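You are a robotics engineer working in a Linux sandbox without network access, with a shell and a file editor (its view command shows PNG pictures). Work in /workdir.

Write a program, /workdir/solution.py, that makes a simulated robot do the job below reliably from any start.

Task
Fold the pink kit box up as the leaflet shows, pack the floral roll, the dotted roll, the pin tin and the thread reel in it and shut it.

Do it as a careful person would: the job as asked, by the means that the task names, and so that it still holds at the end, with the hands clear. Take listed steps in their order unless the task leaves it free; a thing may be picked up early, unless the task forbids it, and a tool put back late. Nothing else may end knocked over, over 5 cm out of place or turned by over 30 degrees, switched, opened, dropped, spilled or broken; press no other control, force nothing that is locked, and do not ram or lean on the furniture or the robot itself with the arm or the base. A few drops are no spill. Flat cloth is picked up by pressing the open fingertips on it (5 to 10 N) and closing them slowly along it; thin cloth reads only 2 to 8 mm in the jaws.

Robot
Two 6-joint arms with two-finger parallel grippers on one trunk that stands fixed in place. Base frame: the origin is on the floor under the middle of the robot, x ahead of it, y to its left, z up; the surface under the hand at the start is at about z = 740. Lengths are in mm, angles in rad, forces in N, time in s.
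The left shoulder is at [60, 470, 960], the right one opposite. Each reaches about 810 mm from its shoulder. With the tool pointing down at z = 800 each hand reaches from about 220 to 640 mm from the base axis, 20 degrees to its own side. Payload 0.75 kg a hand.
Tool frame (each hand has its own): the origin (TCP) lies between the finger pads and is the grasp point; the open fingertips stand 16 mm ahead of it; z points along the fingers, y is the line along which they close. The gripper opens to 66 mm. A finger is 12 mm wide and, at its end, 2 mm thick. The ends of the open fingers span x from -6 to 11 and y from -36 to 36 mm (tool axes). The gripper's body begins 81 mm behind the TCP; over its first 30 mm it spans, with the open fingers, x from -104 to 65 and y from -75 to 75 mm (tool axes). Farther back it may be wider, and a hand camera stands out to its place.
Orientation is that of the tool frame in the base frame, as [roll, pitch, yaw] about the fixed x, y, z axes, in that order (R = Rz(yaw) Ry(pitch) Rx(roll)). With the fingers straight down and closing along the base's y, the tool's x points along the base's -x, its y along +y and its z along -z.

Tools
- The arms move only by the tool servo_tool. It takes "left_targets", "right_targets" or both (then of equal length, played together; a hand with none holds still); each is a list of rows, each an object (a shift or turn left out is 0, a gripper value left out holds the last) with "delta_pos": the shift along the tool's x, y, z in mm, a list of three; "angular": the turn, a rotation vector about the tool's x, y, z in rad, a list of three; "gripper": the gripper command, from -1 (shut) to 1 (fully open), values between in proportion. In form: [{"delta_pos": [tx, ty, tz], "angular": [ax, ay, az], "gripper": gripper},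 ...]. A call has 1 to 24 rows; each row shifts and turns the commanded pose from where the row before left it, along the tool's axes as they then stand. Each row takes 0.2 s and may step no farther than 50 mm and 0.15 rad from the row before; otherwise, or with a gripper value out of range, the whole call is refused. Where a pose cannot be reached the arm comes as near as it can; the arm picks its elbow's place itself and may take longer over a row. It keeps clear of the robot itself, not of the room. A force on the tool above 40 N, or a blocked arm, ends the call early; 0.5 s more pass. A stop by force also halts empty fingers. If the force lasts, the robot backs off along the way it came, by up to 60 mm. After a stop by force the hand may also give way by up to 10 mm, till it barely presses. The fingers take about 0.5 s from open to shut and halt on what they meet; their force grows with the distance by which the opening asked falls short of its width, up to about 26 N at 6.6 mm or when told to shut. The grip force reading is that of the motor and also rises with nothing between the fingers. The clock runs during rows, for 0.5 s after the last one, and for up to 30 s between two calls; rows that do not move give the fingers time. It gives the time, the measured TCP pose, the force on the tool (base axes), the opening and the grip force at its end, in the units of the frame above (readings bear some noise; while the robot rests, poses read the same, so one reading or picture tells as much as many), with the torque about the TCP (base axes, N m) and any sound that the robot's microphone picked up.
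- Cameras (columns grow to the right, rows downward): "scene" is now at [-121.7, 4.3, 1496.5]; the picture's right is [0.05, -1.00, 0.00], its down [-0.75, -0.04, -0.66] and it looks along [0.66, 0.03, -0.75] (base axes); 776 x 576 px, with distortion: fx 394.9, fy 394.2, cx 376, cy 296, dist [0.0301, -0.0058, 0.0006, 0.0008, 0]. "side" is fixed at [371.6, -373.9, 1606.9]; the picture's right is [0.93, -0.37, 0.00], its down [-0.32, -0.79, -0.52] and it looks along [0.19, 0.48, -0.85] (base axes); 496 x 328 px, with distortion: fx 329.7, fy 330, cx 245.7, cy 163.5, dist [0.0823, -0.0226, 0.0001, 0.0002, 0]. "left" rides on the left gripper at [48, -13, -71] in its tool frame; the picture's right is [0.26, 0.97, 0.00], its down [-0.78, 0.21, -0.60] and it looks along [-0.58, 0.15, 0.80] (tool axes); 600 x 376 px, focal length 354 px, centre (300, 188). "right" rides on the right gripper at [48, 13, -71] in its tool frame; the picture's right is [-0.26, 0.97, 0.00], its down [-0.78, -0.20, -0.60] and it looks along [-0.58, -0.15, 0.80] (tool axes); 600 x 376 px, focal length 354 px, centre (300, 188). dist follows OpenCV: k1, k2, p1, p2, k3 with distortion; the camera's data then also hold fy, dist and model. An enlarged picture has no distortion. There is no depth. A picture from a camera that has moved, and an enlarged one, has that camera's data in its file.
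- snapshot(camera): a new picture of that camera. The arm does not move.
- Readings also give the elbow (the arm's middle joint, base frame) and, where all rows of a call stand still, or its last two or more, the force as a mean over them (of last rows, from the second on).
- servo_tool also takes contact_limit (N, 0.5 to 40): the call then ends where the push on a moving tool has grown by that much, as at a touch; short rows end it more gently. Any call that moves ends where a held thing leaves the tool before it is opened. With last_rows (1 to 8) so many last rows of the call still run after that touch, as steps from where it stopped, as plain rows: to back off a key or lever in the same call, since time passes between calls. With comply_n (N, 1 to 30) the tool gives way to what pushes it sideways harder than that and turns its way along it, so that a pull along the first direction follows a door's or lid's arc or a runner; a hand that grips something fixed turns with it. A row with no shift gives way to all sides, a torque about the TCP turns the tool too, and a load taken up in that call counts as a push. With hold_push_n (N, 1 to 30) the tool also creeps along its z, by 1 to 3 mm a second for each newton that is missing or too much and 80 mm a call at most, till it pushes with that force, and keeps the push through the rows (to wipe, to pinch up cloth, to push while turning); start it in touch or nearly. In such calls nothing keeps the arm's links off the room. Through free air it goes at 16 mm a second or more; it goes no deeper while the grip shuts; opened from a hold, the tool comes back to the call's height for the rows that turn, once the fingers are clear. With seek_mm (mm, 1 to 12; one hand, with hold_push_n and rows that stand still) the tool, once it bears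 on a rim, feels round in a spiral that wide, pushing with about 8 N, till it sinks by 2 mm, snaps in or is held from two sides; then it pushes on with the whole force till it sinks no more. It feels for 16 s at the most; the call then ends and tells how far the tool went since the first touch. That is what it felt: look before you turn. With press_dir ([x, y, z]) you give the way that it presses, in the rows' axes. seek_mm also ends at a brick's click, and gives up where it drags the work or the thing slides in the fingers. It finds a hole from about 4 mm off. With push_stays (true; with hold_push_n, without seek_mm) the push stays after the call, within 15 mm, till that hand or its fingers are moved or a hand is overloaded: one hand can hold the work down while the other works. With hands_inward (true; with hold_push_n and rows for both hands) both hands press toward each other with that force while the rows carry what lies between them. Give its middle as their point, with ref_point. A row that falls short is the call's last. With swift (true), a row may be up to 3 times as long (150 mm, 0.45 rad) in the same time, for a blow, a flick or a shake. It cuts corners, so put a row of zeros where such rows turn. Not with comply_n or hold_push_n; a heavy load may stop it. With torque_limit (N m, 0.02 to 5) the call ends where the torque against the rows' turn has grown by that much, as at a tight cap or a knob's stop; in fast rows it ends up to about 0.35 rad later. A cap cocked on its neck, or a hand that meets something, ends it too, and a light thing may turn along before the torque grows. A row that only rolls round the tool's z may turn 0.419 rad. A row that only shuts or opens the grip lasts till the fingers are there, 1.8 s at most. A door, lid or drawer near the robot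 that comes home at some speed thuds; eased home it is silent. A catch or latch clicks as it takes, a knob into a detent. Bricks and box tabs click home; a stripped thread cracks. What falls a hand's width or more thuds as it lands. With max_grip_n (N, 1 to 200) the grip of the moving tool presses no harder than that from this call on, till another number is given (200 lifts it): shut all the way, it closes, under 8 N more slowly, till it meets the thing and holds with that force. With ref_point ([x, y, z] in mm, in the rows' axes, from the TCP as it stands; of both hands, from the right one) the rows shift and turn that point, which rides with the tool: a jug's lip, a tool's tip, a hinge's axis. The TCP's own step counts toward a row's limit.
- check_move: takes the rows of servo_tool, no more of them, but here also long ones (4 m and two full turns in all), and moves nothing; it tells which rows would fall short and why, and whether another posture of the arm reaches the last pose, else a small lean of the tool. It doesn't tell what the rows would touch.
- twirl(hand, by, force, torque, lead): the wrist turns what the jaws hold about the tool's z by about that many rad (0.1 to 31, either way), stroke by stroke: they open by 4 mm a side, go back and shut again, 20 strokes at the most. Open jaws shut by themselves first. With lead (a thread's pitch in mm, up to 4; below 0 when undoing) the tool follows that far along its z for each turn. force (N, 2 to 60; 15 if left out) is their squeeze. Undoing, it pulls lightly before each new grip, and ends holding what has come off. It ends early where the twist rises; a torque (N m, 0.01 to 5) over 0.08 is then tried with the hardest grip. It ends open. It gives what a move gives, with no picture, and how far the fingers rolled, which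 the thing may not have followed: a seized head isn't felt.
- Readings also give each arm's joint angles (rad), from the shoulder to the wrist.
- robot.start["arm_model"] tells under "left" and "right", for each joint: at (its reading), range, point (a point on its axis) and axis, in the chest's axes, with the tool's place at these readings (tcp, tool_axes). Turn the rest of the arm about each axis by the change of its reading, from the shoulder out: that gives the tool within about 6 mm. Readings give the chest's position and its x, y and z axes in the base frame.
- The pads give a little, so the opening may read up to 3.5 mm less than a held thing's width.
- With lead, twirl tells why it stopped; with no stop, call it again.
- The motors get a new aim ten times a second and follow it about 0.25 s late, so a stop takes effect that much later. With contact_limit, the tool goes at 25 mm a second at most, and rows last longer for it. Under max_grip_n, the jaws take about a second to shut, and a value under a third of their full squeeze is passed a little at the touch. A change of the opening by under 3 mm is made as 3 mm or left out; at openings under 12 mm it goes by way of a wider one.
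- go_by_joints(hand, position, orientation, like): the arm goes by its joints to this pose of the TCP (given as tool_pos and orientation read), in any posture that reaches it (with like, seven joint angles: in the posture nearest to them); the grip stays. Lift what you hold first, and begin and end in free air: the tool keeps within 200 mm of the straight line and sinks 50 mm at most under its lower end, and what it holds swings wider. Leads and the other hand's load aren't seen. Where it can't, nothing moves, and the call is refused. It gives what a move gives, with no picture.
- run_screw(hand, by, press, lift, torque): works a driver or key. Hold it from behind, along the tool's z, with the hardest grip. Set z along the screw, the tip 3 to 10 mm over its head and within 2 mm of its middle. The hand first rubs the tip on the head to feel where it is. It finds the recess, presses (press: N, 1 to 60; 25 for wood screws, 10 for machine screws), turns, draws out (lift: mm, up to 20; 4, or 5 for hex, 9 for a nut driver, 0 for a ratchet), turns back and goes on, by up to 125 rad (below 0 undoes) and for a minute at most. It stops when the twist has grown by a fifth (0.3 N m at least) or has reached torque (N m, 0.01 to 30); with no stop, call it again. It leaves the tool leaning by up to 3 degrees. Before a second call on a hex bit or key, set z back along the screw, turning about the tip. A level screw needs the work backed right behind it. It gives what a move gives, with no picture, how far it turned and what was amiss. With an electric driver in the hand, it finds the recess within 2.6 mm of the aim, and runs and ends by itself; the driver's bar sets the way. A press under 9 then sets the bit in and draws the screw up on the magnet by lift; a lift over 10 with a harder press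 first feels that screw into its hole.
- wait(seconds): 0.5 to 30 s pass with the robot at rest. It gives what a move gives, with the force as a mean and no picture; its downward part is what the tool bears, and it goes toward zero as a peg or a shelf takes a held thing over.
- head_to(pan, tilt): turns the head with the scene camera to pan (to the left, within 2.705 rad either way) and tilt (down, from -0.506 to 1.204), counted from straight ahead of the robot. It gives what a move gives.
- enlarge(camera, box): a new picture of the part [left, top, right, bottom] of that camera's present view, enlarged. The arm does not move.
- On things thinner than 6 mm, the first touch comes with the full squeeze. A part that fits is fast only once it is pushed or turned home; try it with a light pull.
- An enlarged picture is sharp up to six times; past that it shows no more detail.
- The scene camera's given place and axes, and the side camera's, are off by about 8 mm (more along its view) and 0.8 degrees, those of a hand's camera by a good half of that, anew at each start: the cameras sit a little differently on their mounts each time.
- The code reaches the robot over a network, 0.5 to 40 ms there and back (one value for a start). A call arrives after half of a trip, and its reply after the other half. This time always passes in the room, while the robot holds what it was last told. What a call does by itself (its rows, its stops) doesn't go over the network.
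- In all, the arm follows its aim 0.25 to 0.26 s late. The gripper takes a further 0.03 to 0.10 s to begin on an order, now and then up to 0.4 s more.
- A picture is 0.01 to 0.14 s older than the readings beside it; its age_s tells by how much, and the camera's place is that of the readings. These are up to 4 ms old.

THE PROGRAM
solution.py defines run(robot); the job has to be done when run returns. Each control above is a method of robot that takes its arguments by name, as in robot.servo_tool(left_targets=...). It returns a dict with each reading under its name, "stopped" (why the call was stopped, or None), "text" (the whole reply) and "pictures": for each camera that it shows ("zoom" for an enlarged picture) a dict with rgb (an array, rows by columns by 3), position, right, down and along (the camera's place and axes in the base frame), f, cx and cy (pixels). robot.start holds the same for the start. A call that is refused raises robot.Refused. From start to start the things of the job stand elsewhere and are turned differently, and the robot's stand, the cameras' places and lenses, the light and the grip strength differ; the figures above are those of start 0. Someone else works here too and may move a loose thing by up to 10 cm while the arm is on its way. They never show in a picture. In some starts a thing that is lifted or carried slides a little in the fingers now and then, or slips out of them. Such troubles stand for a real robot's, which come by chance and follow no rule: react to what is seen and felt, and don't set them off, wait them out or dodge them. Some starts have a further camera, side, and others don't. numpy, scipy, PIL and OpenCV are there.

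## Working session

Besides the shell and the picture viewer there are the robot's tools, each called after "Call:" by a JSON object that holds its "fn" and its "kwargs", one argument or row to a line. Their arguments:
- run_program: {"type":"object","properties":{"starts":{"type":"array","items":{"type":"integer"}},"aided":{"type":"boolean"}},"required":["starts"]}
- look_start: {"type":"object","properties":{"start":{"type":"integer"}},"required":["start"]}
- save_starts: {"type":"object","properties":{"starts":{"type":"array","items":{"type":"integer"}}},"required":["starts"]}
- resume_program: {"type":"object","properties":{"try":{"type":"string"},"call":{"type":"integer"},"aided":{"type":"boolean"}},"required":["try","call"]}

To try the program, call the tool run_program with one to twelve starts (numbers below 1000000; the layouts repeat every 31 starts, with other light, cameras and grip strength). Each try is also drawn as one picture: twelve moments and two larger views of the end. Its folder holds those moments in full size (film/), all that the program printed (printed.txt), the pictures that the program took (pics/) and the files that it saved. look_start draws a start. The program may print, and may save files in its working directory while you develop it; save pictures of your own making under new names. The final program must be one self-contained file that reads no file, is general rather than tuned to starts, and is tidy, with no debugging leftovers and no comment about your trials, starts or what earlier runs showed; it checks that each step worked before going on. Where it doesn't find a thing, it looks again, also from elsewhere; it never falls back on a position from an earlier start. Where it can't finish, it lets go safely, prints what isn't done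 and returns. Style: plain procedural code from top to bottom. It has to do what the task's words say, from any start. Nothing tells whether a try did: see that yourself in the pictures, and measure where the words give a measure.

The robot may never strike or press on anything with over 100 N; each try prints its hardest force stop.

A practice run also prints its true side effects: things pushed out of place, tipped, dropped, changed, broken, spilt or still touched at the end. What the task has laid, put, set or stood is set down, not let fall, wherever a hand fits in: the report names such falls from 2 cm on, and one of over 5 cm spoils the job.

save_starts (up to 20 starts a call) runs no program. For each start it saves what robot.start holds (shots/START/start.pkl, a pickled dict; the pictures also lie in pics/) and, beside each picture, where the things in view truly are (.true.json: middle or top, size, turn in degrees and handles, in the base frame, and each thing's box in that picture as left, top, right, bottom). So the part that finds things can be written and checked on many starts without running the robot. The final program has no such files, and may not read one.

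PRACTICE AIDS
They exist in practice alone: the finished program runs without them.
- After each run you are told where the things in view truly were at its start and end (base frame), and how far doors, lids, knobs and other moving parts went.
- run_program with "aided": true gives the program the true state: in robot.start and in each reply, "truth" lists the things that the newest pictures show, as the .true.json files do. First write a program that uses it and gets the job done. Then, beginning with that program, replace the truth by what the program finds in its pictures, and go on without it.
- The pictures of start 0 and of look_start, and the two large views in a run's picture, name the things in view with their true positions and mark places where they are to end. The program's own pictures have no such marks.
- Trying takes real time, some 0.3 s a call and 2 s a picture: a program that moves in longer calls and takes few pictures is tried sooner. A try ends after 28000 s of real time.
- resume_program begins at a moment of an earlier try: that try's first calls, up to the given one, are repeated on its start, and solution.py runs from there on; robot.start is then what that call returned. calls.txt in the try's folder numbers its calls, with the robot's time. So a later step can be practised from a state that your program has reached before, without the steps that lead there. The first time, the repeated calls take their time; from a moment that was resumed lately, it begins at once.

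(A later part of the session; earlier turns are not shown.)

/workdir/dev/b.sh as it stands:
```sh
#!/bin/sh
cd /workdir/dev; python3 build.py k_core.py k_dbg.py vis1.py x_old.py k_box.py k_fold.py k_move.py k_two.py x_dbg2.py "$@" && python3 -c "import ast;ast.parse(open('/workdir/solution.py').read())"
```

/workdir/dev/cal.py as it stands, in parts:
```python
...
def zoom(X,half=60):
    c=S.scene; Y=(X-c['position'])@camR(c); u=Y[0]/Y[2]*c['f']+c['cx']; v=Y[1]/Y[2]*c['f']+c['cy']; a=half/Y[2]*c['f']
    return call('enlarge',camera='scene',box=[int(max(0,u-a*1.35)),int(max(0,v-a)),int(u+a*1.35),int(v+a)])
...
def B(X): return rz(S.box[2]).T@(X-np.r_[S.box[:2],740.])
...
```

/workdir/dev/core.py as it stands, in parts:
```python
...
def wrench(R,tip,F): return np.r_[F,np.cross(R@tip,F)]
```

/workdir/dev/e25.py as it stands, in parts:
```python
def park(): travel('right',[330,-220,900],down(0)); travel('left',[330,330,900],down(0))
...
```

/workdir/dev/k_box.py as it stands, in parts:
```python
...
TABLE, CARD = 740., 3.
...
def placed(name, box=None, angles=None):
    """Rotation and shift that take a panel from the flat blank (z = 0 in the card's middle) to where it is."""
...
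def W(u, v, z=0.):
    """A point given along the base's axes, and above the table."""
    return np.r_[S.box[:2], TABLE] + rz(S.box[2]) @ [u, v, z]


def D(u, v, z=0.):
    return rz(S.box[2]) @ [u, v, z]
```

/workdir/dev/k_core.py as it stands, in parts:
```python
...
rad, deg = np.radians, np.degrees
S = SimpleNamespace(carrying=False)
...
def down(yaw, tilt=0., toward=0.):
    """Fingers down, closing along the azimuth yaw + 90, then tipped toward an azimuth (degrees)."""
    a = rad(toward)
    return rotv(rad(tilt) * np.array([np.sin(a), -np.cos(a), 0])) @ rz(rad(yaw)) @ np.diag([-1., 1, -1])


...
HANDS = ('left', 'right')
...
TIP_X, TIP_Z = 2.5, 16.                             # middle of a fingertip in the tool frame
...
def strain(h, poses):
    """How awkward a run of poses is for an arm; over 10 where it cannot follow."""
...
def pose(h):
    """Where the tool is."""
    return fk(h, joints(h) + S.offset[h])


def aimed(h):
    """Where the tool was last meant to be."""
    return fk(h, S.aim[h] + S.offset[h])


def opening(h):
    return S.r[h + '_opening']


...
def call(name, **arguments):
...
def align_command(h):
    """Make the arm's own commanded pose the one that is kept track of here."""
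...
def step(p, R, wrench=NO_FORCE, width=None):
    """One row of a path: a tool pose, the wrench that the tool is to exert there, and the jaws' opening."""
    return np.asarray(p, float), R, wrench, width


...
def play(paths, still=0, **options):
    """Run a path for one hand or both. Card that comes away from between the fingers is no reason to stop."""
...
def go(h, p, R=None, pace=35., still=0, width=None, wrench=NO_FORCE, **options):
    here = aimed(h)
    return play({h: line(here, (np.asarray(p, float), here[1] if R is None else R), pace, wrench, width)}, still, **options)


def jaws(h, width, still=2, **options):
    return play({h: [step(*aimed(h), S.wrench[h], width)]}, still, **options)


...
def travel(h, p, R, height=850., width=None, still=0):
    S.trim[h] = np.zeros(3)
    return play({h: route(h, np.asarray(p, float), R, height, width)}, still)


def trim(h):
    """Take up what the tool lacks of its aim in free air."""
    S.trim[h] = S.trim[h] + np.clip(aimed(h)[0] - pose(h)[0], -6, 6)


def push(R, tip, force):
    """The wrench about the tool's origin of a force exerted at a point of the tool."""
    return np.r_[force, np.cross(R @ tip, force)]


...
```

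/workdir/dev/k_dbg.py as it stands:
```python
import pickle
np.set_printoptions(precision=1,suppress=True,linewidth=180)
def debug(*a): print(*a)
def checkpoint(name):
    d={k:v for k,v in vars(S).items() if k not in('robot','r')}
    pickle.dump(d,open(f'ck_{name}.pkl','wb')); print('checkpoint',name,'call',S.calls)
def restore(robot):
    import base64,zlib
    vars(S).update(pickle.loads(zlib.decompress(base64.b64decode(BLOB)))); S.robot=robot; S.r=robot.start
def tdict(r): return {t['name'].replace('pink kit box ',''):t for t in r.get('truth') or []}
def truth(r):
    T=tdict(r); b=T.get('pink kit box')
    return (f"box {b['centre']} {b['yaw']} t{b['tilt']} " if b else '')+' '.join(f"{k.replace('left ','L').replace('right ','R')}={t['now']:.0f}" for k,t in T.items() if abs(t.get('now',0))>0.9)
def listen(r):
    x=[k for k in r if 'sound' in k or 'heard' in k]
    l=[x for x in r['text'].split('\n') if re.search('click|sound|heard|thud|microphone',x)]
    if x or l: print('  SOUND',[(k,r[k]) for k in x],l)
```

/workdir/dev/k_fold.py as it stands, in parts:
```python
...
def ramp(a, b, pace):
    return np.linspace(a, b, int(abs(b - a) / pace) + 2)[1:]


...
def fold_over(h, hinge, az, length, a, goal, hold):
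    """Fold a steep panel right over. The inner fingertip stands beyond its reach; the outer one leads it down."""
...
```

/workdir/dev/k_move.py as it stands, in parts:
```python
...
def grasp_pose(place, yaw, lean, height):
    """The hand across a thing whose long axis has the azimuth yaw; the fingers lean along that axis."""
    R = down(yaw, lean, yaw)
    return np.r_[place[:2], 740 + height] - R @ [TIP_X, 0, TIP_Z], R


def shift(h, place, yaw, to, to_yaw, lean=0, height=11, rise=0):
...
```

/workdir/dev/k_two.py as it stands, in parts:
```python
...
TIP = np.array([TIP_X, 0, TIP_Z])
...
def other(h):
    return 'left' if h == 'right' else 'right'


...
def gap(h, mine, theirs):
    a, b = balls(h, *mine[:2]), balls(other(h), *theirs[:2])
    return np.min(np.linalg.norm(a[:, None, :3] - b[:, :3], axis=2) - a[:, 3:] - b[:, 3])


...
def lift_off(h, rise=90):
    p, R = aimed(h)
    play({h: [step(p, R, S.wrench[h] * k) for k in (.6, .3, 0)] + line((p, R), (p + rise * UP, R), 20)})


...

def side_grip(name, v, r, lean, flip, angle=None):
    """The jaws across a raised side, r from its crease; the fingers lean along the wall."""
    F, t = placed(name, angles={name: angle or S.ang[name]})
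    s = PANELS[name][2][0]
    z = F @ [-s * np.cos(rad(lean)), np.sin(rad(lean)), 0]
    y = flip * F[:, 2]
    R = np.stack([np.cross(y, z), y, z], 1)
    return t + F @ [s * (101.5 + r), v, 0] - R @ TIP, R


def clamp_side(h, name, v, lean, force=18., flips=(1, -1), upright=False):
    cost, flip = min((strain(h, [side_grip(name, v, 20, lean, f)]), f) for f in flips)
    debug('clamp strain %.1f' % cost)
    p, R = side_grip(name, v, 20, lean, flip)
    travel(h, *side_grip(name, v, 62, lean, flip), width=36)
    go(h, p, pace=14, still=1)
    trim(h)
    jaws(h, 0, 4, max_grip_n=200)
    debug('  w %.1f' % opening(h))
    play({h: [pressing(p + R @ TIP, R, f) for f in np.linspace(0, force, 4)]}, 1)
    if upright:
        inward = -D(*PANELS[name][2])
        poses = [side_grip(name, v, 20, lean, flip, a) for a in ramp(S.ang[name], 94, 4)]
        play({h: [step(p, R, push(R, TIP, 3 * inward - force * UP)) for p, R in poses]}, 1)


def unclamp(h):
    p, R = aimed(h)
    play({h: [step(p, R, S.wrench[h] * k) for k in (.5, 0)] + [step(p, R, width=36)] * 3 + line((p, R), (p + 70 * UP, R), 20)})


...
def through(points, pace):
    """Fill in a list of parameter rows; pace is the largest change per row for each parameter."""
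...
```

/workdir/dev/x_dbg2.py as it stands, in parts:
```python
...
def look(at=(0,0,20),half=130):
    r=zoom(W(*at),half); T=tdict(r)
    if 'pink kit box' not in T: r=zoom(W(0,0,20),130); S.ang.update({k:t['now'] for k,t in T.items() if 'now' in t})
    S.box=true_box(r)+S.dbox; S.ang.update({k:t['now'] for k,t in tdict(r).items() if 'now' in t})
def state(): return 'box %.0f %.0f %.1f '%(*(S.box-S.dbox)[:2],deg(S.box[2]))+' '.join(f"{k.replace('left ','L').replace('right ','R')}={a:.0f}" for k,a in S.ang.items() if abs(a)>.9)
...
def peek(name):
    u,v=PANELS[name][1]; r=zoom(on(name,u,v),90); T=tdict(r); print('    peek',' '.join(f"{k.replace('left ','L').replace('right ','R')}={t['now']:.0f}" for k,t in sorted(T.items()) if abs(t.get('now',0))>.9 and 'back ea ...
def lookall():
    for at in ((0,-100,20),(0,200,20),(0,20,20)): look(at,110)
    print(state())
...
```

```bash
cd /workdir/dev; cp ../runs/047_start23/ck_wings.pkl .
cat > k_lid.py <<'E'
# ---------------------------------------------------------------- the lid

def flap_grip(wall, lid, flap, u, r=20, width=None):
    """The left hand across the lid's flap, r from its crease."""
    F, t = placed('lid flap', angles={'back wall': wall, 'lid': lid, 'lid flap': flap})
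    z, y = -F[:, 1], S.flip * F[:, 2]
    R = np.stack([np.cross(y, z), y, z], 1)
    return step(t + F @ [u, 264.7 + r, 0] - R @ TIP, R, width=width)


def lid_push(wall, lid, r, lean, w, force, u=0):
    """The left hand's rear fingertip on the outside of the lid, r from its crease."""
    F, t = placed('lid', angles={'back wall': wall, 'lid': lid})
    yaw = deg(S.box[2])
    R = down(yaw, lean, yaw - 90)
    tip = np.array([TIP_X, w / 2 + 2.5 * (wall + lid + lean > 180), TIP_Z])
    return step(t + F @ [u, 121.4 + r, -CARD / 2] - R @ tip, R, push(R, tip, force * F[:, 2]), w)


def lift_lid(h):
    flap, u = S.ang['lid flap'], -40
    way = through([(0, 0, flap), (10, 6, flap), (52, 12, flap - 12)], [4, 4])
    cost, S.flip = min((strain(h, [flap_grip(*x, u) for x in way]), setattr(S, 'flip', f) or f) for f in (1, -1) if not setattr(S, 'flip', f))
    debug('flap strain', cost, min(gap(h, flap_grip(*x, u), aimed(other(h))) for x in way))
    travel(h, *flap_grip(0, 0, flap, u, 55)[:2], width=36)
    go(h, *flap_grip(0, 0, flap, u)[:2], pace=14, still=1)
    trim(h)
    jaws(h, 0, 4, max_grip_n=200)
    play({h: [flap_grip(*x, u) for x in way]}, 1)
    debug(opening(h)); peek('lid')
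    call('wait', seconds=4)
    play({h: [flap_grip(*x, u) for x in through([way[-1], (26, 2, flap)], [6, 6])]})
    peek('lid')
    play({h: [flap_grip(26, 2, flap, u, r, 40) for r in (20, 20, 20, 35, 55, 75)]})
E
cat > e30.py <<'E'
def run(robot):
    restore(robot); h='right'; yaw=deg(S.box[2])
    items={'pin tin':((279,-169),-10,(0,-22)),'thread reel':((326,-254),90,(0,38)),'dotted roll':((472,-190),166,(-56,4)),'floral roll':((560,-202),90,(56,4))}
    for name,(p,az,at) in items.items():
        to=W(*at)
        opts=[(max(strain(h,[grasp_pose(p,az+f,lean,11)]),strain(h,[grasp_pose(to,yaw+90+g,s*lean,14)]))+lean/30,f,g,s*lean,lean) for f in (0,180) for g,s in((0,1),) for lean in (15,20,25,30,35)]
        c,f,g,_,lean=min(opts); print(name,c,f,lean)
        shift(h,np.array(p,float),az+f,to,yaw+90,lean,11,3)
    park(); lookall(); r=zoom(W(0,0,20),130); print({k:(t['centre'],t['yaw']) for k,t in tdict(r).items() if k in items})
    checkpoint('packed')
    clamp_side('right','left side',-45,42)
    lift_lid('left'); lookall(); checkpoint('lifted')
E
sed -i 's/k_two.py/k_two.py k_lid.py/' b.sh; ./b.sh e30.py ck_wings.pkl; cat e25.py | head -20
```

```text
def park(): travel('right',[330,-220,900],down(0)); travel('left',[330,330,900],down(0))
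def run(robot):
    restore(robot); S.peek=1; yaw=deg(S.box[2])
    for side in ('left','right'):
        clamp_side('right',side+' side',-55,42)
        turn_ear('left',side+' back ear',155,10); unclamp('right'); park(); look((0,30,20),130); print(state())
    for side in ('left','right'):
        clamp_side('left',side+' side',15,-25)
        turn_ear('right',side+' front ear',150,10); unclamp('left'); park(); look((0,-30,20),130); print(state())
    lookall(); checkpoint('ears')
    stroke('right',W(-10,-121.5,3),deg(S.box[2])-90,50.8,0,hold=8,STROKE=24); park(); look((0,-100,20),130); print(state()); checkpoint('nip')
```

Call:
{"fn": "resume_program", "kwargs": {
  "try": "runs/047_start23",
  "call": 316,
  "aided": true
}}

```text
start 23: the program ran to its end; ended at 773 s after 51 calls; force stops 0; side effects: kit box left side is still touched; kit box roll is still touched; picture: runs/048_start23/film.png
truly, at the start (base frame, mm): pink kit box middle [433.0, 218.0, 741.0], turned -5.0 degrees; floral roll middle [382.0, -68.0, 754.0], turned -16.0 degrees; pink kit box inside top [433.0, 220.0, 743.0], turned -5.0 degrees; dotted roll middle [484.0, -190.0, 754.0], turned 75.0 degrees; pin tin middle [279.0, -169.0, 750.0], turned -100.0 degrees; thread reel middle [299.0, -107.0, 757.0], turned 174.0 degrees; pink kit box left front ear middle [301.0, 127.0, 741.0], turned to -0.0 degrees (shut 90.0, open 0.0); pink kit box inner wall middle [421.0, 68.0, 741.0], turned to 0.0 degrees (shut 90.0, open 0.0); pink kit box left side middle [309.0, 228.0, 741.0], turned to 0.0 degrees (shut 90.0, open 0.0); pink kit box wall top middle [423.0, 94.0, 741.0], turned to -0.0 degrees (shut 90.0, open 0.0); pink kit box front wall middle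 [425.0, 119.0, 741.0], turned to -0.0 degrees (shut 90.0, open 0.0); pink kit box left back ear middle [317.0, 327.0, 741.0], turned to 0.0 degrees (shut 90.0, open 0.0); pink kit box right front ear middle [548.0, 107.0, 741.0], turned to -0.0 degrees (shut 90.0, open 0.0); pink kit box back wall middle [440.0, 317.0, 741.0], turned to -0.0 degrees (shut 90.0, open 0.0)
truly, at the end (base frame, mm): pink kit box middle [385.0, 59.0, 743.0], turned -1.0 degrees; floral roll middle [443.0, 57.0, 759.0], turned -4.0 degrees; pink kit box inside top [385.0, 60.0, 744.0], turned -1.0 degrees; dotted roll middle [330.0, 67.0, 758.0], turned 178.0 degrees; pin tin middle [385.0, 38.0, 754.0], turned -1.0 degrees; thread reel middle [384.0, 99.0, 761.0], turned 171.0 degrees; pink kit box left front ear middle [310.0, -13.0, 764.0], turned to 89.6 degrees (shut 90.0, open 0.0); pink kit box left side middle [283.0, 61.0, 764.0], turned to 90.4 degrees (shut 90.0, open 0.0); pink kit box left lid wing middle [295.0, 243.0, 801.0], turned to 102.5 degrees (shut 90.0, open 0.0); pink kit box wall top middle [383.0, -15.0, 788.0], turned to 90.5 degrees (shut 90.0, open 0.0); pink kit box inner wall middle [383.0, -11.0, 766.0], turned to 88.6 degrees (shut 90.0, open 0.0); pink kit box front wall middle [383.0, -18.0, 766.0], turned to 89.2 degrees (shut 90.0, open 0.0); pink kit box lid flap middle [390.0, 300.0, 827.0], turned to 101.5 degrees (shut 90.0, open 0.0); pink kit box left back ear middle [310.0, 132.0, 764.0], turned to 92.9 degrees (shut 90.0, open 0.0); pink kit box lid middle [389.0, 244.0, 785.0], turned to -0.1 degrees (shut 90.0, open 0.0); pink kit box back wall middle [387.0, 156.0, 751.0], turned to 21.4 degrees (shut 90.0, open 0.0)
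truly, parts that move: pink kit box left front ear turns from 90 (shut) to 0 (open) degrees: -0 at the start, -0 to 89.6 on the way, 89.6 at the end; pink kit box inner wall turns from 90 (shut) to 0 (open) degrees: 0 at the start, 0 to 98.9 on the way, 88.6 at the end; pink kit box left side turns from 90 (shut) to 0 (open) degrees: 0 at the start, 0 to 91.4 on the way, 90.4 at the end; pink kit box wall top turns from 90 (shut) to 0 (open) degrees: -0 at the start, -0 to 90.5 on the way, 90.5 at the end; pink kit box front wall turns from 90 (shut) to 0 (open) degrees: -0 at the start, -0 to 89.5 on the way, 89.2 at the end; pink kit box left back ear turns from 90 (shut) to 0 (open) degrees: 0 at the start, 0 to 93 on the way, 92.9 at the end; pink kit box right front ear turns from 90 (shut) to 0 (open) degrees: -0 at the start, -0 to -0 on the way, -0 at the end; pink kit box back wall turns from 90 (shut) to 0 (open) degrees: -0 at the start, -0.7 to 51.3 on the way, 21.4 at the end
pin tin 2.1458345528906833 0 15
shift 39.5 39.3
thread reel 2.8986138639992283 0 25
shift 30.8 30.8
dotted roll 1.6489909961898943 180 15
shift 35.3 35.3
floral roll 2.622574688514009 0 30
shift 35.3 35.3
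box 378 68 2.6 Lside=89 Lback ear=93 Lfront ear=90 front wall=90 wall top=80 inner wall=99 Llid wing=103 Rside=92 Rback ear=95 Rlid wing=103 lid flap=101
{'floral roll': ([435.0, 74.0, 757.0], 3.0), 'dotted roll': ([320.0, 72.0, 757.0], -177.0), 'pin tin': ([380.0, 47.0, 753.0], 3.0), 'thread reel': ([376.0, 109.0, 760.0], 174.0)}
checkpoint packed call 350
clamp strain 1.1
  w 2.7
flap strain 10.022863584027053 82.98007835494255
1.9
    peek back wall=51 front wall=89 inner wall=90 Llid wing=102 Lside=91 lid=12 lid flap=91 Rlid wing=103 wall top=89 [385.0, 59.0, 742.0]
    peek back wall=26 front wall=89 inner wall=89 Llid wing=102 Lside=90 lid=2 lid flap=102 Rlid wing=103 wall top=90 [385.0, 59.0, 743.0]
box 385 59 -1.7 Lside=90 Lback ear=93 Lfront ear=90 front wall=89 back wall=21 wall top=90 inner wall=89 Llid wing=102 Rside=92 Rback ear=95 Rlid wing=103 lid flap=102
checkpoint lifted call 367
```

```bash
cd /workdir/dev; cp ../runs/048_start23/ck_packed.pkl .
python3 - <<'E'
s=open('k_two.py').read()
s=s.replace("def clamp_side(h, name, v, lean, force=18., flips=(1, -1), upright=False):","def clamp_side(h, name, v, lean, force=18., flips=(1, -1), upright=False, r=20):")
s=s.replace("side_grip(name, v, 20, lean","side_grip(name, v, r, lean")
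open('k_two.py','w').write(s)
s=open('k_lid.py').read()
i=s.index("def flap_grip"); j=s.index("def lid_push")
s=s[:i]+'''def flap_grip(grip, wall, lid, flap, r=20, width=None):
    """The jaws across the lid's flap, r from its crease."""
    u, lean, flip = grip
    F, t = placed('lid flap', angles={'back wall': wall, 'lid': lid, 'lid flap': flap})
    z, y = F @ [np.sin(rad(lean)), -np.cos(rad(lean)), 0], flip * F[:, 2]
    R = np.stack([np.cross(y, z), y, z], 1)
    return step(t + F @ [u, 264.7 + r, 0] - R @ TIP, R, width=width)


'''+s[j:s.index("def lift_lid")]+'''def lift_lid(h):
    flap = S.ang['lid flap']
    way = through([(0, 0, flap), (10, 6, flap), (52, 12, flap - 12)], [4, 4])
    cost, grip = min((strain(h, [flap_grip(g, *x) for x in way[::4]]) + abs(g[1]) / 20, g) for g in [(u, lean, f) for u in (-40, -20) for lean in (0, 15, 30) for f in (1, -1)])
    debug('flap strain', cost, grip, min(gap(h, flap_grip(grip, *x), aimed(other(h))) for x in way))
    travel(h, *flap_grip(grip, 0, 0, flap, 55)[:2], width=36)
    go(h, *flap_grip(grip, 0, 0, flap)[:2], pace=14, still=1)
    trim(h)
    jaws(h, 0, 4, max_grip_n=200)
    play({h: [flap_grip(grip, *x) for x in way]}, 1)
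    debug(opening(h)); peek('lid')
    call('wait', seconds=4)
    play({h: [flap_grip(grip, *x) for x in through([way[-1], (26, 2, flap)], [6, 6])]})
    play({h: [flap_grip(grip, 26, 2, flap, r, 40) for r in (20, 20, 20, 35, 55, 75)]})
'''
open('k_lid.py','w').write(s)
E
cat > e31.py <<'E'
def run(robot):
    restore(robot); h='left'
    clamp_side('right','left side',-25,36,r=29)
    lift_lid(h); lookall(); checkpoint('lifted')
    a,b=S.ang['back wall'],S.ang['lid']
    way=through([(a-6,b,165,52,65,0),(a-6,b,120,52,65,0),(a+10,b,120,52,65,2),(80,15,120,48,65,2),(90,20,120,45,65,2),(90,45,120,42,40,2)],[5,5,15,5])
    path=[lid_push(*x) for x in way]
    print(strain(h,path),min(gap(h,x,aimed('right')) for x in path))
    travel(h,*path[0][:2],height=900,width=65,still=1); trim(h)
    n=len(path)
    for i in range(0,n,9):
        play({h:path[i:i+9]},1); print(way[min(i+8,n-1)]); peek('lid')
    checkpoint('half')
    unclamp('right'); travel('right',[330,-220,900],down(0)); peek('lid')
    for lid,f in ((60,2),(72,2),(80,3),(86,4),(90,6),(90,12),(90,20)):
        play({h:[lid_push(*x) for x in through([way[-1],(90,lid,120,35,0,f)],[5,4,15,5])]},2); way=[(90,lid,120,35,0,f)]; print(lid,f,S.r['left_force']); peek('lid')
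    checkpoint('shut')
    lift_off(h); park(); call('wait',seconds=5); lookall()
E
./b.sh e31.py ck_packed.pkl
```

```text
(no output)
```

Call:
{"fn": "resume_program", "kwargs": {
  "try": "runs/048_start23",
  "call": 350,
  "aided": true
}}

```text
start 23: the program ran to its end; ended at 812 s after 48 calls; force stops 0; side effects: none; picture: runs/049_start23/film.png
truly, at the start (base frame, mm): pink kit box middle [433.0, 218.0, 741.0], turned -5.0 degrees; floral roll middle [382.0, -68.0, 754.0], turned -16.0 degrees; pink kit box inside top [433.0, 220.0, 743.0], turned -5.0 degrees; dotted roll middle [484.0, -190.0, 754.0], turned 75.0 degrees; pin tin middle [279.0, -169.0, 750.0], turned -100.0 degrees; thread reel middle [299.0, -107.0, 757.0], turned 174.0 degrees; pink kit box left front ear middle [301.0, 127.0, 741.0], turned to -0.0 degrees (shut 90.0, open 0.0); pink kit box inner wall middle [421.0, 68.0, 741.0], turned to 0.0 degrees (shut 90.0, open 0.0); pink kit box left side middle [309.0, 228.0, 741.0], turned to 0.0 degrees (shut 90.0, open 0.0); pink kit box wall top middle [423.0, 94.0, 741.0], turned to -0.0 degrees (shut 90.0, open 0.0); pink kit box front wall middle [425.0, 119.0, 741.0], turned to -0.0 degrees (shut 90.0, open 0.0); pink kit box left back ear middle [317.0, 327.0, 741.0], turned to 0.0 degrees (shut 90.0, open 0.0); pink kit box right front ear middle [548.0, 107.0, 741.0], turned to -0.0 degrees (shut 90.0, open 0.0); pink kit box back wall middle [440.0, 317.0, 741.0], turned to -0.0 degrees (shut 90.0, open 0.0)
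truly, at the end (base frame, mm): pink kit box middle [384.0, 56.0, 741.0], turned -2.0 degrees; floral roll middle [441.0, 58.0, 757.0], turned -2.0 degrees; pink kit box inside top [384.0, 57.0, 743.0], turned -2.0 degrees; dotted roll middle [325.0, 66.0, 757.0], turned 178.0 degrees; pin tin middle [382.0, 35.0, 753.0], turned -2.0 degrees; thread reel middle [384.0, 98.0, 760.0], turned 169.0 degrees; pink kit box lid middle [387.0, 140.0, 846.0], turned to 54.1 degrees (shut 90.0, open 0.0); pink kit box left lid wing middle [293.0, 127.0, 844.0], turned to 102.5 degrees (shut 90.0, open 0.0); pink kit box lid flap middle [386.0, 118.0, 932.0], turned to -8.0 degrees (shut 90.0, open 0.0); pink kit box wall top middle [381.0, -18.0, 787.0], turned to 87.5 degrees (shut 90.0, open 0.0); pink kit box back wall middle [387.0, 146.0, 759.0], turned to 51.9 degrees (shut 90.0, open 0.0); pink kit box left back ear middle [310.0, 132.0, 764.0], turned to 88.2 degrees (shut 90.0, open 0.0); pink kit box left front ear middle [308.0, -15.0, 764.0], turned to 89.6 degrees (shut 90.0, open 0.0); pink kit box front wall middle [381.0, -21.0, 764.0], turned to 89.3 degrees (shut 90.0, open 0.0); pink kit box inner wall middle [382.0, -14.0, 765.0], turned to 91.6 degrees (shut 90.0, open 0.0); pink kit box right lid wing middle [479.0, 120.0, 844.0], turned to 102.9 degrees (shut 90.0, open 0.0)
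truly, parts that move: pink kit box left front ear turns from 90 (shut) to 0 (open) degrees: -0 at the start, -0 to 89.6 on the way, 89.6 at the end; pink kit box inner wall turns from 90 (shut) to 0 (open) degrees: 0 at the start, 0 to 98.9 on the way, 91.6 at the end; pink kit box left side turns from 90 (shut) to 0 (open) degrees: 0 at the start, 0 to 89.8 on the way, 89.8 at the end; pink kit box wall top turns from 90 (shut) to 0 (open) degrees: -0 at the start, -0 to 87.5 on the way, 87.5 at the end; pink kit box front wall turns from 90 (shut) to 0 (open) degrees: -0 at the start, -0 to 89.5 on the way, 89.3 at the end; pink kit box left back ear turns from 90 (shut) to 0 (open) degrees: 0 at the start, 0 to 93.5 on the way, 88.2 at the end; pink kit box right front ear turns from 90 (shut) to 0 (open) degrees: -0 at the start, -0 to -0 on the way, -0 at the end; pink kit box back wall turns from 90 (shut) to 0 (open) degrees: -0 at the start, -0.2 to 90.7 on the way, 51.9 at the end
x 380 67 2.6 Lside=89 Lback ear=93 Lfront ear=90 front wall=89 back wall=21 wall top=80 inner wall=99 Llid wing=102 Rside=92 Rback ear=95 Rlid wing=103 lid flap=102
checkpoint lifted call 365
0.9878613003783473 43.72188094532055
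[ 31.2  -0.1 120.   52.   65.    2. ]
    peek back wall=30 front wall=89 inner wall=99 Llid wing=102 Lside=89 lid=2 lid flap=102 Rlid wing=103 wall top=80 [380.0, 67.0, 742.0]
[ 75.1  13.5 120.   48.4  65.    2. ]
    peek back wall=79 front wall=89 inner wall=99 Llid wing=102 Lside=89 lid=9 lid flap=102 Rlid wing=103 wall top=80 [380.0, 67.0, 742.0]
[ 90.   40.8 120.   42.5  44.2   2. ]
    peek back wall=91 front wall=89 inner wall=99 Llid wing=102 Lside=89 lid=41 lid flap=102 Rlid wing=103 wall top=80 [380.0, 67.0, 741.0]
[ 90.  45. 120.  42.  40.   2.]
    peek back wall=91 front wall=89 inner wall=99 Llid wing=102 Lside=89 lid=45 lid flap=102 Rlid wing=103 wall top=80 [380.0, 67.0, 741.0]
checkpoint half call 374
    peek back wall=91 front wall=89 inner wall=99 Llid wing=102 Lside=89 lid=42 lid flap=44 Rlid wing=103 Rside=90 wall top=80 [384.0, 61.0, 741.0]
60 2 [-3.1, 3.9, 2.0]
    peek back wall=91 front wall=89 inner wall=99 Llid wing=102 Lside=89 lid=59 lid flap=47 Rlid wing=103 Rside=90 wall top=80 [382.0, 58.0, 741.0]
72 2 [-1.3, 0.2, 2.3]
    peek back wall=91 front wall=89 inner wall=99 Llid wing=102 Lside=89 lid=72 lid flap=47 Rlid wing=103 Rside=90 wall top=80 [383.0, 58.0, 741.0]
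80 3 [-3.5, 2.5, 3.2]
    peek back wall=91 front wall=89 inner wall=99 Llid wing=102 Lside=89 lid=82 lid flap=47 Rlid wing=103 Rside=90 wall top=80 [383.0, 58.0, 741.0]
86 4 [-3.8, 3.7, 9.3]
    peek back wall=91 front wall=90 inner wall=99 Llid wing=102 Lside=89 lid=87 lid flap=19 Rlid wing=103 Rside=90 wall top=80 [383.0, 57.0, 741.0]
90 6 [-5.0, 6.5, 17.3]
    peek back wall=91 front wall=90 inner wall=98 Llid wing=102 Lside=89 lid=87 lid flap=10 Rlid wing=103 Rside=90 wall top=81 [384.0, 55.0, 741.0]
90 12 [-3.9, 4.3, 20.3]
    peek back wall=91 front wall=89 inner wall=94 Llid wing=102 Lside=89 lid=88 lid flap=5 Rlid wing=103 Rside=90 wall top=85 [384.0, 55.0, 741.0]
90 20 [1.4, -0.8, 21.0]
    peek back wall=87 front wall=89 inner wall=92 Llid wing=103 Lside=90 lid=96 lid flap=-71 Rlid wing=103 Rside=90 wall top=88 [384.0, 55.0, 741.0]
checkpoint shut call 391
box 384 56 -2.6 Lside=89 Lback ear=88 Lfront ear=90 front wall=89 back wall=52 wall top=88 inner wall=92 Llid wing=102 Rside=92 lid=54 Rback ear=89 Rlid wing=103 lid flap=-8
```

```bash
cd /workdir/dev; cp ../runs/049_start23/ck_half.pkl ../runs/049_start23/ck_lifted.pkl .; cat > e32.py <<'E'
def run(robot):
    restore(robot); h='left'; way=[(90,45,120,42,40,2)]
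    p,R=aimed('right')
    play({'right':[step(p,R,S.wrench['right']*k) for k in (.5,0)]+[step(p,R,width=20)]*3+[step(p+D(0,v,z),R) for v,z in ((-8,10),(-20,22),(-35,32),(-60,40),(-90,50),(-120,70))]})
    travel('right',[330,-220,900],down(0)); peek('lid')
    for lid,f in ((60,2),(72,2),(80,3),(86,4),(90,6),(90,12),(90,20)):
        play({h:[lid_push(*x) for x in through([way[-1],(90,lid,120,35,0,f)],[5,4,15,5])]},2); way=[(90,lid,120,35,0,f)]; print(lid,f,S.r['left_force']); peek('lid')
    checkpoint('shut')
    lift_off(h); park(); call('wait',seconds=5); lookall()
E
./b.sh e32.py ck_half.pkl
```

```text
(no output)
```

Call:
{"fn": "resume_program", "kwargs": {
  "try": "runs/049_start23",
  "call": 374,
  "aided": true
}}

```text
start 23: the program ran to its end; ended at 813 s after 24 calls; force stops 0; side effects: none; picture: runs/050_start23/film.png
truly, at the start (base frame, mm): pink kit box middle [433.0, 218.0, 741.0], turned -5.0 degrees; floral roll middle [382.0, -68.0, 754.0], turned -16.0 degrees; pink kit box inside top [433.0, 220.0, 743.0], turned -5.0 degrees; dotted roll middle [484.0, -190.0, 754.0], turned 75.0 degrees; pin tin middle [279.0, -169.0, 750.0], turned -100.0 degrees; thread reel middle [299.0, -107.0, 757.0], turned 174.0 degrees; pink kit box left front ear middle [301.0, 127.0, 741.0], turned to -0.0 degrees (shut 90.0, open 0.0); pink kit box inner wall middle [421.0, 68.0, 741.0], turned to 0.0 degrees (shut 90.0, open 0.0); pink kit box left side middle [309.0, 228.0, 741.0], turned to 0.0 degrees (shut 90.0, open 0.0); pink kit box wall top middle [423.0, 94.0, 741.0], turned to -0.0 degrees (shut 90.0, open 0.0); pink kit box front wall middle [425.0, 119.0, 741.0], turned to -0.0 degrees (shut 90.0, open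 0.0); pink kit box left back ear middle [317.0, 327.0, 741.0], turned to 0.0 degrees (shut 90.0, open 0.0); pink kit box right front ear middle [548.0, 107.0, 741.0], turned to -0.0 degrees (shut 90.0, open 0.0); pink kit box back wall middle [440.0, 317.0, 741.0], turned to -0.0 degrees (shut 90.0, open 0.0)
truly, at the end (base frame, mm): pink kit box middle [381.0, 58.0, 741.0], turned 3.0 degrees; floral roll middle [437.0, 63.0, 757.0], turned 3.0 degrees; pink kit box inside top [381.0, 59.0, 743.0], turned 3.0 degrees; dotted roll middle [322.0, 61.0, 757.0], turned -178.0 degrees; pin tin middle [382.0, 36.0, 753.0], turned 2.0 degrees; thread reel middle [378.0, 97.0, 760.0], turned 173.0 degrees; pink kit box lid flap middle [375.0, 184.0, 910.0], turned to 93.6 degrees (shut 90.0, open 0.0); pink kit box lid middle [375.0, 186.0, 838.0], turned to 40.8 degrees (shut 90.0, open 0.0); pink kit box left lid wing middle [282.0, 166.0, 845.0], turned to 102.5 degrees (shut 90.0, open 0.0); pink kit box right lid wing middle [468.0, 175.0, 845.0], turned to 102.9 degrees (shut 90.0, open 0.0); pink kit box back wall middle [376.0, 152.0, 755.0], turned to 36.3 degrees (shut 90.0, open 0.0); pink kit box wall top middle [384.0, -16.0, 787.0], turned to 80.1 degrees (shut 90.0, open 0.0); pink kit box left front ear middle [311.0, -19.0, 764.0], turned to 89.6 degrees (shut 90.0, open 0.0); pink kit box front wall middle [385.0, -19.0, 764.0], turned to 89.4 degrees (shut 90.0, open 0.0); pink kit box left back ear middle [301.0, 128.0, 764.0], turned to 88.4 degrees (shut 90.0, open 0.0); pink kit box inner wall middle [384.0, -12.0, 766.0], turned to 98.9 degrees (shut 90.0, open 0.0)
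truly, parts that move: pink kit box left front ear turns from 90 (shut) to 0 (open) degrees: -0 at the start, -0 to 89.6 on the way, 89.6 at the end; pink kit box inner wall turns from 90 (shut) to 0 (open) degrees: 0 at the start, 0 to 98.9 on the way, 98.9 at the end; pink kit box left side turns from 90 (shut) to 0 (open) degrees: 0 at the start, 0 to 89.6 on the way, 89.6 at the end; pink kit box wall top turns from 90 (shut) to 0 (open) degrees: -0 at the start, -0 to 80.1 on the way, 80.1 at the end; pink kit box front wall turns from 90 (shut) to 0 (open) degrees: -0 at the start, -0 to 89.5 on the way, 89.4 at the end; pink kit box left back ear turns from 90 (shut) to 0 (open) degrees: 0 at the start, 0 to 93.5 on the way, 88.4 at the end; pink kit box right front ear turns from 90 (shut) to 0 (open) degrees: -0 at the start, -0 to -0 on the way, -0 at the end; pink kit box back wall turns from 90 (shut) to 0 (open) degrees: -0 at the start, -0.2 to 90.7 on the way, 36.3 at the end
    peek back wall=91 front wall=89 inner wall=99 Llid wing=102 Lside=89 lid=45 lid flap=102 Rlid wing=103 Rside=90 wall top=80 [380.0, 67.0, 741.0]
60 2 [-2.3, 2.7, 2.3]
    peek back wall=91 front wall=89 inner wall=99 Llid wing=102 Lside=89 lid=58 lid flap=101 Rlid wing=103 Rside=90 wall top=80 [380.0, 58.0, 741.0]
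72 2 [-0.5, 0.9, 2.2]
    peek back wall=91 front wall=89 inner wall=99 Llid wing=102 Lside=89 lid=72 lid flap=101 Rlid wing=103 Rside=90 wall top=80 [380.0, 58.0, 741.0]
80 3 [-3.4, 2.6, 2.9]
    peek back wall=91 front wall=89 inner wall=99 Llid wing=102 Lside=89 lid=82 lid flap=101 Rlid wing=103 Rside=90 wall top=80 [380.0, 58.0, 741.0]
86 4 [-1.2, 1.0, 2.0]
    peek back wall=91 front wall=89 inner wall=99 Llid wing=102 Lside=89 lid=90 lid flap=101 Rlid wing=103 Rside=90 wall top=80 [380.0, 58.0, 741.0]
90 6 [-1.2, 1.4, 9.6]
    peek back wall=91 front wall=89 inner wall=99 Llid wing=102 Lside=90 lid=92 lid flap=101 Rlid wing=103 Rside=90 wall top=80 [381.0, 57.0, 741.0]
90 12 [-3.2, 0.3, 15.1]
    peek back wall=91 front wall=89 inner wall=99 Llid wing=102 Lside=90 lid=92 lid flap=101 Rlid wing=103 Rside=90 wall top=80 [381.0, 57.0, 741.0]
90 20 [-0.5, 1.5, 22.6]
    peek back wall=91 front wall=89 inner wall=99 Llid wing=102 Lside=90 lid=92 lid flap=102 Rlid wing=103 Rside=90 wall top=80 [381.0, 57.0, 741.0]
checkpoint shut call 391
box 381 58 2.6 Lside=89 Lback ear=88 Lfront ear=90 front wall=89 back wall=36 wall top=80 inner wall=99 Llid wing=102 Rside=92 lid=41 Rback ear=90 Rlid wing=103 lid flap=94
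```

```bash
cd /workdir/dev; sed -n '296,318p' ../runs/047_start23/calls.txt | tr '\n' ';'
cat >> k_lid.py <<'E'


def shoehorn(lean, force, lift=0, v=-73.):
    """The right hand's shut fingers stand on the front wall with their rear corner, their broad side toward the lid."""
    yaw = deg(S.box[2])
    R = down(yaw + 90 * S.flip, lean, yaw + 90)
    tip = TIP + [5 * S.flip, 0, 0]
    return step(W(0, v, 48.5 + lift) - R @ tip, R, push(R, tip, D(0, force / 6, -force)))
E
cat > e33.py <<'E'
def run(robot):
    restore(robot); h='right'; S.calls=NCALL
    for k in HANDS: align_command(k)
    park(); lookall(); yaw=deg(S.box[2])
    items={'pin tin':((279,-169),-10,(0,-22)),'thread reel':((326,-254),90,(0,38)),'dotted roll':((472,-190),166,(-56,4)),'floral roll':((560,-202),90,(56,4))}
    for name,(p,az,at) in items.items():
        to=W(*at)
        opts=[(max(strain(h,[grasp_pose(p,az+f,lean,11)]),strain(h,[grasp_pose(to,yaw+90+g,s*lean,14)]))+lean/30,f,g,s*lean,lean) for f in (0,180) for g,s in((0,1),) for lean in (15,20,25,30,35)]
        c,f,g,_,lean=min(opts)
        shift(h,np.array(p,float),az+f,to,yaw+90,lean,11,3)
    park(); lookall(); checkpoint('packed'); h='left'
    clamp_side('right','left side',-25,36,r=29)
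    lift_lid(h); lookall(); checkpoint('lifted')
    a,b=S.ang['back wall'],S.ang['lid']
    way=through([(a-6,b,185,52,65,0),(a-6,b,122,52,65,0),(a+10,b,122,52,65,2),(80,15,122,48,65,2),(90,20,122,45,65,2),(90,45,120,42,0,2)],[5,5,15,5])
    path=[lid_push(*x) for x in way]
    print(strain(h,path),min(gap(h,x,aimed('right')) for x in path))
    travel(h,*path[0][:2],height=900,width=65,still=1); trim(h)
    play({h:path},1); peek('lid')
    checkpoint('half')
E

```

```text
296 637.3 s servo_tool;297 638.6 s servo_tool;298 640.5 s servo_tool;299 643.9 s servo_tool;300 643.9 s enlarge;301 647.2 s servo_tool;302 647.2 s enlarge;303 649.9 s servo_tool;304 651.4 s servo_tool;305 652.7 s servo_tool;306 657.6 s servo_tool;307 657.6 s enlarge;308 668.2 s wait;309 668.2 s enlarge;310 671.7 s servo_tool;311 671.7 s enlarge;312 672.9 s servo_tool;313 674.8 s servo_tool;314 674.8 s enlarge;315 674.8 s enlarge;316 674.8 s enlarge;
```

```bash
cd /workdir/dev; sed -i 's/NCALL/302/' e33.py; python3 - <<'E'
s=open('k_lid.py').read()
s=s.replace("way = through([(0, 0, flap), (10, 6, flap), (52, 12, flap - 12)], [4, 4])","way = through([(0, 0, flap), (10, 6, flap), (58, 12, flap)], [4, 4])")
s=s.replace("(26, 2, flap)","(29, 2, flap)").replace("grip, 26, 2,","grip, 29, 2,")
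open('k_lid.py','w').write(s)
s=open('e33.py').read()
s+='''    p,R=aimed('right')
    play({'right':[step(p,R,S.wrench['right']*k) for k in (.5,0)]+[step(p,R,width=20)]*3+[step(p+D(0,v,z),R) for v,z in ((-8,10),(-20,22),(-35,32),(-60,40),(-90,50))]})
    r='right'; costs={}
    for S.flip in (1,-1): costs[S.flip]=strain(r,[shoehorn(l,0) for l in (50,35,22)])
    S.flip=min(costs,key=costs.get); print(costs, gap(r,shoehorn(22,0),lid_push(90,73,120,42,0,2)), gap(r,shoehorn(50,0),lid_push(90,45,120,42,0,2)))
    S.trim[r]=np.zeros(3)
    p,R=shoehorn(50,0,8)[:2]
    travel(r,p+D(0,-60,10),R,height=800,width=0); go(r,p,pace=15,still=1); trim(r)
    play({r:[shoehorn(50,0,3)]+[shoehorn(50,f) for f in (0,5,10,16)]},1); peek('lid flap'); checkpoint('horn')
    L=lambda lid,f=2: lid_push(90,lid,120,42,0,f)
    play({h:[L(x) for x in ramp(45,63,4)]},1); peek('lid flap')
    play({h:[L(x) for x in np.linspace(63,72,8)],r:[shoehorn(x,16) for x in np.linspace(50,20,8)]},1); peek('lid flap'); print(B(pose(r)[0]+pose(r)[1]@TIP))
    play({h:[L(x,4) for x in ramp(72,80,2)]},1); peek('lid flap'); checkpoint('entered')
    p,R=aimed(r); play({r:[shoehorn(20,f) for f in (8,0)]+[step(p+D(0,v,z),R) for v,z in ((-3,3),(-15,8),(-40,15),(-70,40))]}); peek('lid flap')
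    for lid,f in ((84,5),(88,6),(90,8),(90,14)):
        play({h:[L(lid,f)]},2); print(lid,f,S.r['left_force']); peek('lid flap')
    checkpoint('shut')
    lift_off(h); park(); call('wait',seconds=5); lookall()
'''
open('e33.py','w').write(s)
E
./b.sh e33.py ck_wings.pkl
```

```text
(no output)
```

Call:
{"fn": "resume_program", "kwargs": {
  "try": "runs/047_start23",
  "call": 302,
  "aided": true
}}

```text
start 23: the program crashed; ended at 771 s after 67 calls; force stops 1, the hardest at 43 N; side effects: kit box lid is still touched; kit box roll is still touched; kit box flap is still touched; picture: runs/051_start23/film.png
truly, at the start (base frame, mm): pink kit box middle [433.0, 218.0, 741.0], turned -5.0 degrees; floral roll middle [382.0, -68.0, 754.0], turned -16.0 degrees; pink kit box inside top [433.0, 220.0, 743.0], turned -5.0 degrees; dotted roll middle [484.0, -190.0, 754.0], turned 75.0 degrees; pin tin middle [279.0, -169.0, 750.0], turned -100.0 degrees; thread reel middle [299.0, -107.0, 757.0], turned 174.0 degrees; pink kit box left front ear middle [301.0, 127.0, 741.0], turned to -0.0 degrees (shut 90.0, open 0.0); pink kit box inner wall middle [421.0, 68.0, 741.0], turned to 0.0 degrees (shut 90.0, open 0.0); pink kit box left side middle [309.0, 228.0, 741.0], turned to 0.0 degrees (shut 90.0, open 0.0); pink kit box wall top middle [423.0, 94.0, 741.0], turned to -0.0 degrees (shut 90.0, open 0.0); pink kit box front wall middle [425.0, 119.0, 741.0], turned to -0.0 degrees (shut 90.0, open 0.0); pink kit box left back ear middle [317.0, 327.0, 741.0], turned to 0.0 degrees (shut 90.0, open 0.0); pink kit box right front ear middle [548.0, 107.0, 741.0], turned to -0.0 degrees (shut 90.0, open 0.0); pink kit box back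 wall middle [440.0, 317.0, 741.0], turned to -0.0 degrees (shut 90.0, open 0.0)
truly, at the end (base frame, mm): pink kit box middle [392.0, 48.0, 741.0], turned 1.0 degrees; floral roll middle [448.0, 56.0, 757.0], turned 2.0 degrees; dotted roll middle [332.0, 53.0, 757.0], turned -178.0 degrees; pin tin middle [392.0, 28.0, 753.0], turned 1.0 degrees; thread reel middle [389.0, 93.0, 760.0], turned 171.0 degrees; pink kit box wall top middle [393.0, -26.0, 786.0], turned to 94.0 degrees (shut 90.0, open 0.0); pink kit box inner wall middle [393.0, -22.0, 764.0], turned to 85.1 degrees (shut 90.0, open 0.0); pink kit box front wall middle [393.0, -29.0, 764.0], turned to 89.4 degrees (shut 90.0, open 0.0); pink kit box lid middle [391.0, 70.0, 825.0], turned to 64.9 degrees (shut 90.0, open 0.0); pink kit box lid flap middle [393.0, -5.0, 852.0], turned to 70.9 degrees (shut 90.0, open 0.0); pink kit box right lid wing middle [485.0, 60.0, 812.0], turned to 102.9 degrees (shut 90.0, open 0.0); pink kit box left lid wing middle [298.0, 57.0, 812.0], turned to 102.5 degrees (shut 90.0, open 0.0); pink kit box right side middle [493.0, 49.0, 764.0], turned to 91.1 degrees (shut 90.0, open 0.0); pink kit box back wall middle [390.0, 127.0, 764.0], turned to 82.5 degrees (shut 90.0, open 0.0); pink kit box left side middle [290.0, 46.0, 764.0], turned to 89.6 degrees (shut 90.0, open 0.0); pink kit box right back ear middle [466.0, 122.0, 763.0], turned to 89.2 degrees (shut 90.0, open 0.0)
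truly, parts that move: pink kit box left front ear turns from 90 (shut) to 0 (open) degrees: -0 at the start, -0 to 89.6 on the way, 89.6 at the end; pink kit box inner wall turns from 90 (shut) to 0 (open) degrees: 0 at the start, 0 to 98.9 on the way, 85.1 at the end; pink kit box left side turns from 90 (shut) to 0 (open) degrees: 0 at the start, 0 to 89.6 on the way, 89.6 at the end; pink kit box wall top turns from 90 (shut) to 0 (open) degrees: -0 at the start, -0 to 94 on the way, 94 at the end; pink kit box front wall turns from 90 (shut) to 0 (open) degrees: -0 at the start, -0 to 89.5 on the way, 89.4 at the end; pink kit box left back ear turns from 90 (shut) to 0 (open) degrees: 0 at the start, 0 to 93.8 on the way, 93.2 at the end; pink kit box right front ear turns from 90 (shut) to 0 (open) degrees: -0 at the start, -0 to -0 on the way, -0 at the end; pink kit box back wall turns from 90 (shut) to 0 (open) degrees: -0 at the start, -0 to 90.7 on the way, 82.5 at the end
box 376 66 2.3 Lside=89 Lback ear=93 Lfront ear=90 front wall=90 wall top=80 inner wall=99 Llid wing=103 Rside=92 Rback ear=95 Rlid wing=103 lid flap=55
shift 39.3 39.3
shift 30.8 30.8
shift 35.7 35.3
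shift 35.9 35.3
box 378 66 2.3 Lside=89 Lback ear=93 Lfront ear=90 front wall=90 wall top=80 inner wall=99 Llid wing=103 Rside=92 Rback ear=95 Rlid wing=103 lid flap=55
checkpoint packed call 342
clamp strain 1.4
  w 1.7
flap strain 0.9515193438876606 (-20, 0, -1) 60.9805192074018
1.7
    peek back wall=56 front wall=90 inner wall=99 Llid wing=102 Lside=89 lid=13 lid flap=57 Rlid wing=103 wall top=80 [378.0, 66.0, 742.0]
box 378 66 2.6 Lside=89 Lback ear=93 Lfront ear=90 front wall=90 back wall=23 wall top=80 inner wall=99 Llid wing=102 Rside=92 Rback ear=95 Rlid wing=103 lid flap=55
checkpoint lifted call 357
0.9682661678445068 52.392228314718224
    peek back wall=91 front wall=89 inner wall=99 Llid wing=102 Lside=88 lid=44 lid flap=51 Rlid wing=103 wall top=80 [379.0, 64.0, 741.0]
checkpoint half call 361
{1: np.float64(2.0199635609348308), -1: np.float64(2.1602293090123603)} -33.7261253395949 78.74407464639658
    peek back wall=91 front wall=89 inner wall=93 Llid wing=102 Lside=89 lid=42 lid flap=51 Rlid wing=103 Rside=91 wall top=86 [380.0, 60.0, 742.0]
checkpoint horn call 366
    peek back wall=91 front wall=89 inner wall=93 Llid wing=102 Lside=89 lid=62 lid flap=51 Rlid wing=103 Rside=91 wall top=86 [380.0, 60.0, 741.0]
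STOP stopped in row 7 (left hand): the force on the tool passed its limit at 43 N (the readings are from after the stop); the commanded pose is now the measured one
Traceback (most recent call last):
  File "solution.py", line 981, in run
    play({h:[L(x) for x in np.linspace(63,72,8)],r:[shoehorn(x,16) for x in np.linspace(50,20,8)]},1); peek('lid flap'); print(B(pose(r)[0]+pose(r)[1]@TIP))
    ~~~~^^^^^^^^^^^^^^^^^^^^^^^^^^^^^^^^^^^^^^^^^^^^^^^^^^^^^^^^^^^^^^^^^^^^^^^^^^^^^^^^^^^^^^^^^^^^^
  File "solution.py", line 235, in play
    raise Stopped(why)
<run_path>.Stopped: stopped in row 7 (left hand): the force on the tool passed its limit at 43 N (the readings are from after the stop); the commanded pose is now the measured one
```

```bash
cd /workdir/dev; cp ../runs/051_start23/ck_{half,packed,lifted}.pkl .; python3 - <<'E'
s=open('k_lid.py').read()
s=s.replace("def shoehorn(lean, force, lift=0, v=-73.):","def shoehorn(lean, force, lift=0, v=-73., u=-30):").replace("step(W(0, v, 48.5","step(W(u, v, 48.5")
open('k_lid.py','w').write(s)
E
cat > e34.py <<'E'
def run(robot):
    restore(robot); h='left'; r='right'
    L=lambda lid,f=2: lid_push(90,lid,105,50,0,f,u=20)
    go(h,*L(47)[:2],pace=6,wrench=L(47)[2])
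    p,R=aimed('right')
    play({'right':[step(p,R,S.wrench['right']*k) for k in (.5,0)]+[step(p,R,width=20)]*3+[step(p+D(0,v,z),R) for v,z in ((-8,10),(-20,22),(-35,32),(-60,40),(-90,50))]})
    look((0,-30,30),130); print(state())
    for S.flip in (1,-1): print(S.flip,strain(r,[shoehorn(l,0) for l in (50,35,22)]),strain(h,[L(45),L(90)]),gap(r,shoehorn(20,0),L(73)),gap(r,shoehorn(20,0),L(80)), gap(r,shoehorn(50,0),L(63)))
    S.flip=-1
    S.trim[r]=np.zeros(3)
    p,R=shoehorn(50,0,8)[:2]
    travel(r,p+D(0,-60,10),R,height=800,width=0); go(r,p,pace=15,still=1); trim(r)
    play({r:[shoehorn(50,0,3)]+[shoehorn(50,f) for f in (0,5,10,16)]},1); peek('lid flap'); checkpoint('horn')
    play({h:[L(x) for x in ramp(47,63,4)]},1); peek('lid flap')
    play({h:[L(x) for x in np.linspace(63,72,8)],r:[shoehorn(x,16) for x in np.linspace(50,20,8)]},1); peek('lid flap'); print(B(pose(r)[0]+pose(r)[1]@TIP))
    play({h:[L(x,4) for x in ramp(72,80,2)]},1); peek('lid flap'); checkpoint('entered')
    p,R=aimed(r); play({r:[shoehorn(20,f) for f in (8,0)]+[step(p+D(0,v,z),R) for v,z in ((-3,3),(-15,8),(-40,15),(-70,40))]}); peek('lid flap')
    for lid,f in ((84,5),(88,6),(90,8),(90,14)):
        play({h:[L(lid,f)]},2); print(lid,f,S.r['left_force']); peek('lid flap')
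    checkpoint('shut')
    lift_off(h); park(); call('wait',seconds=5); lookall()
E
./b.sh e34.py ck_half.pkl
```

```text
(no output)
```

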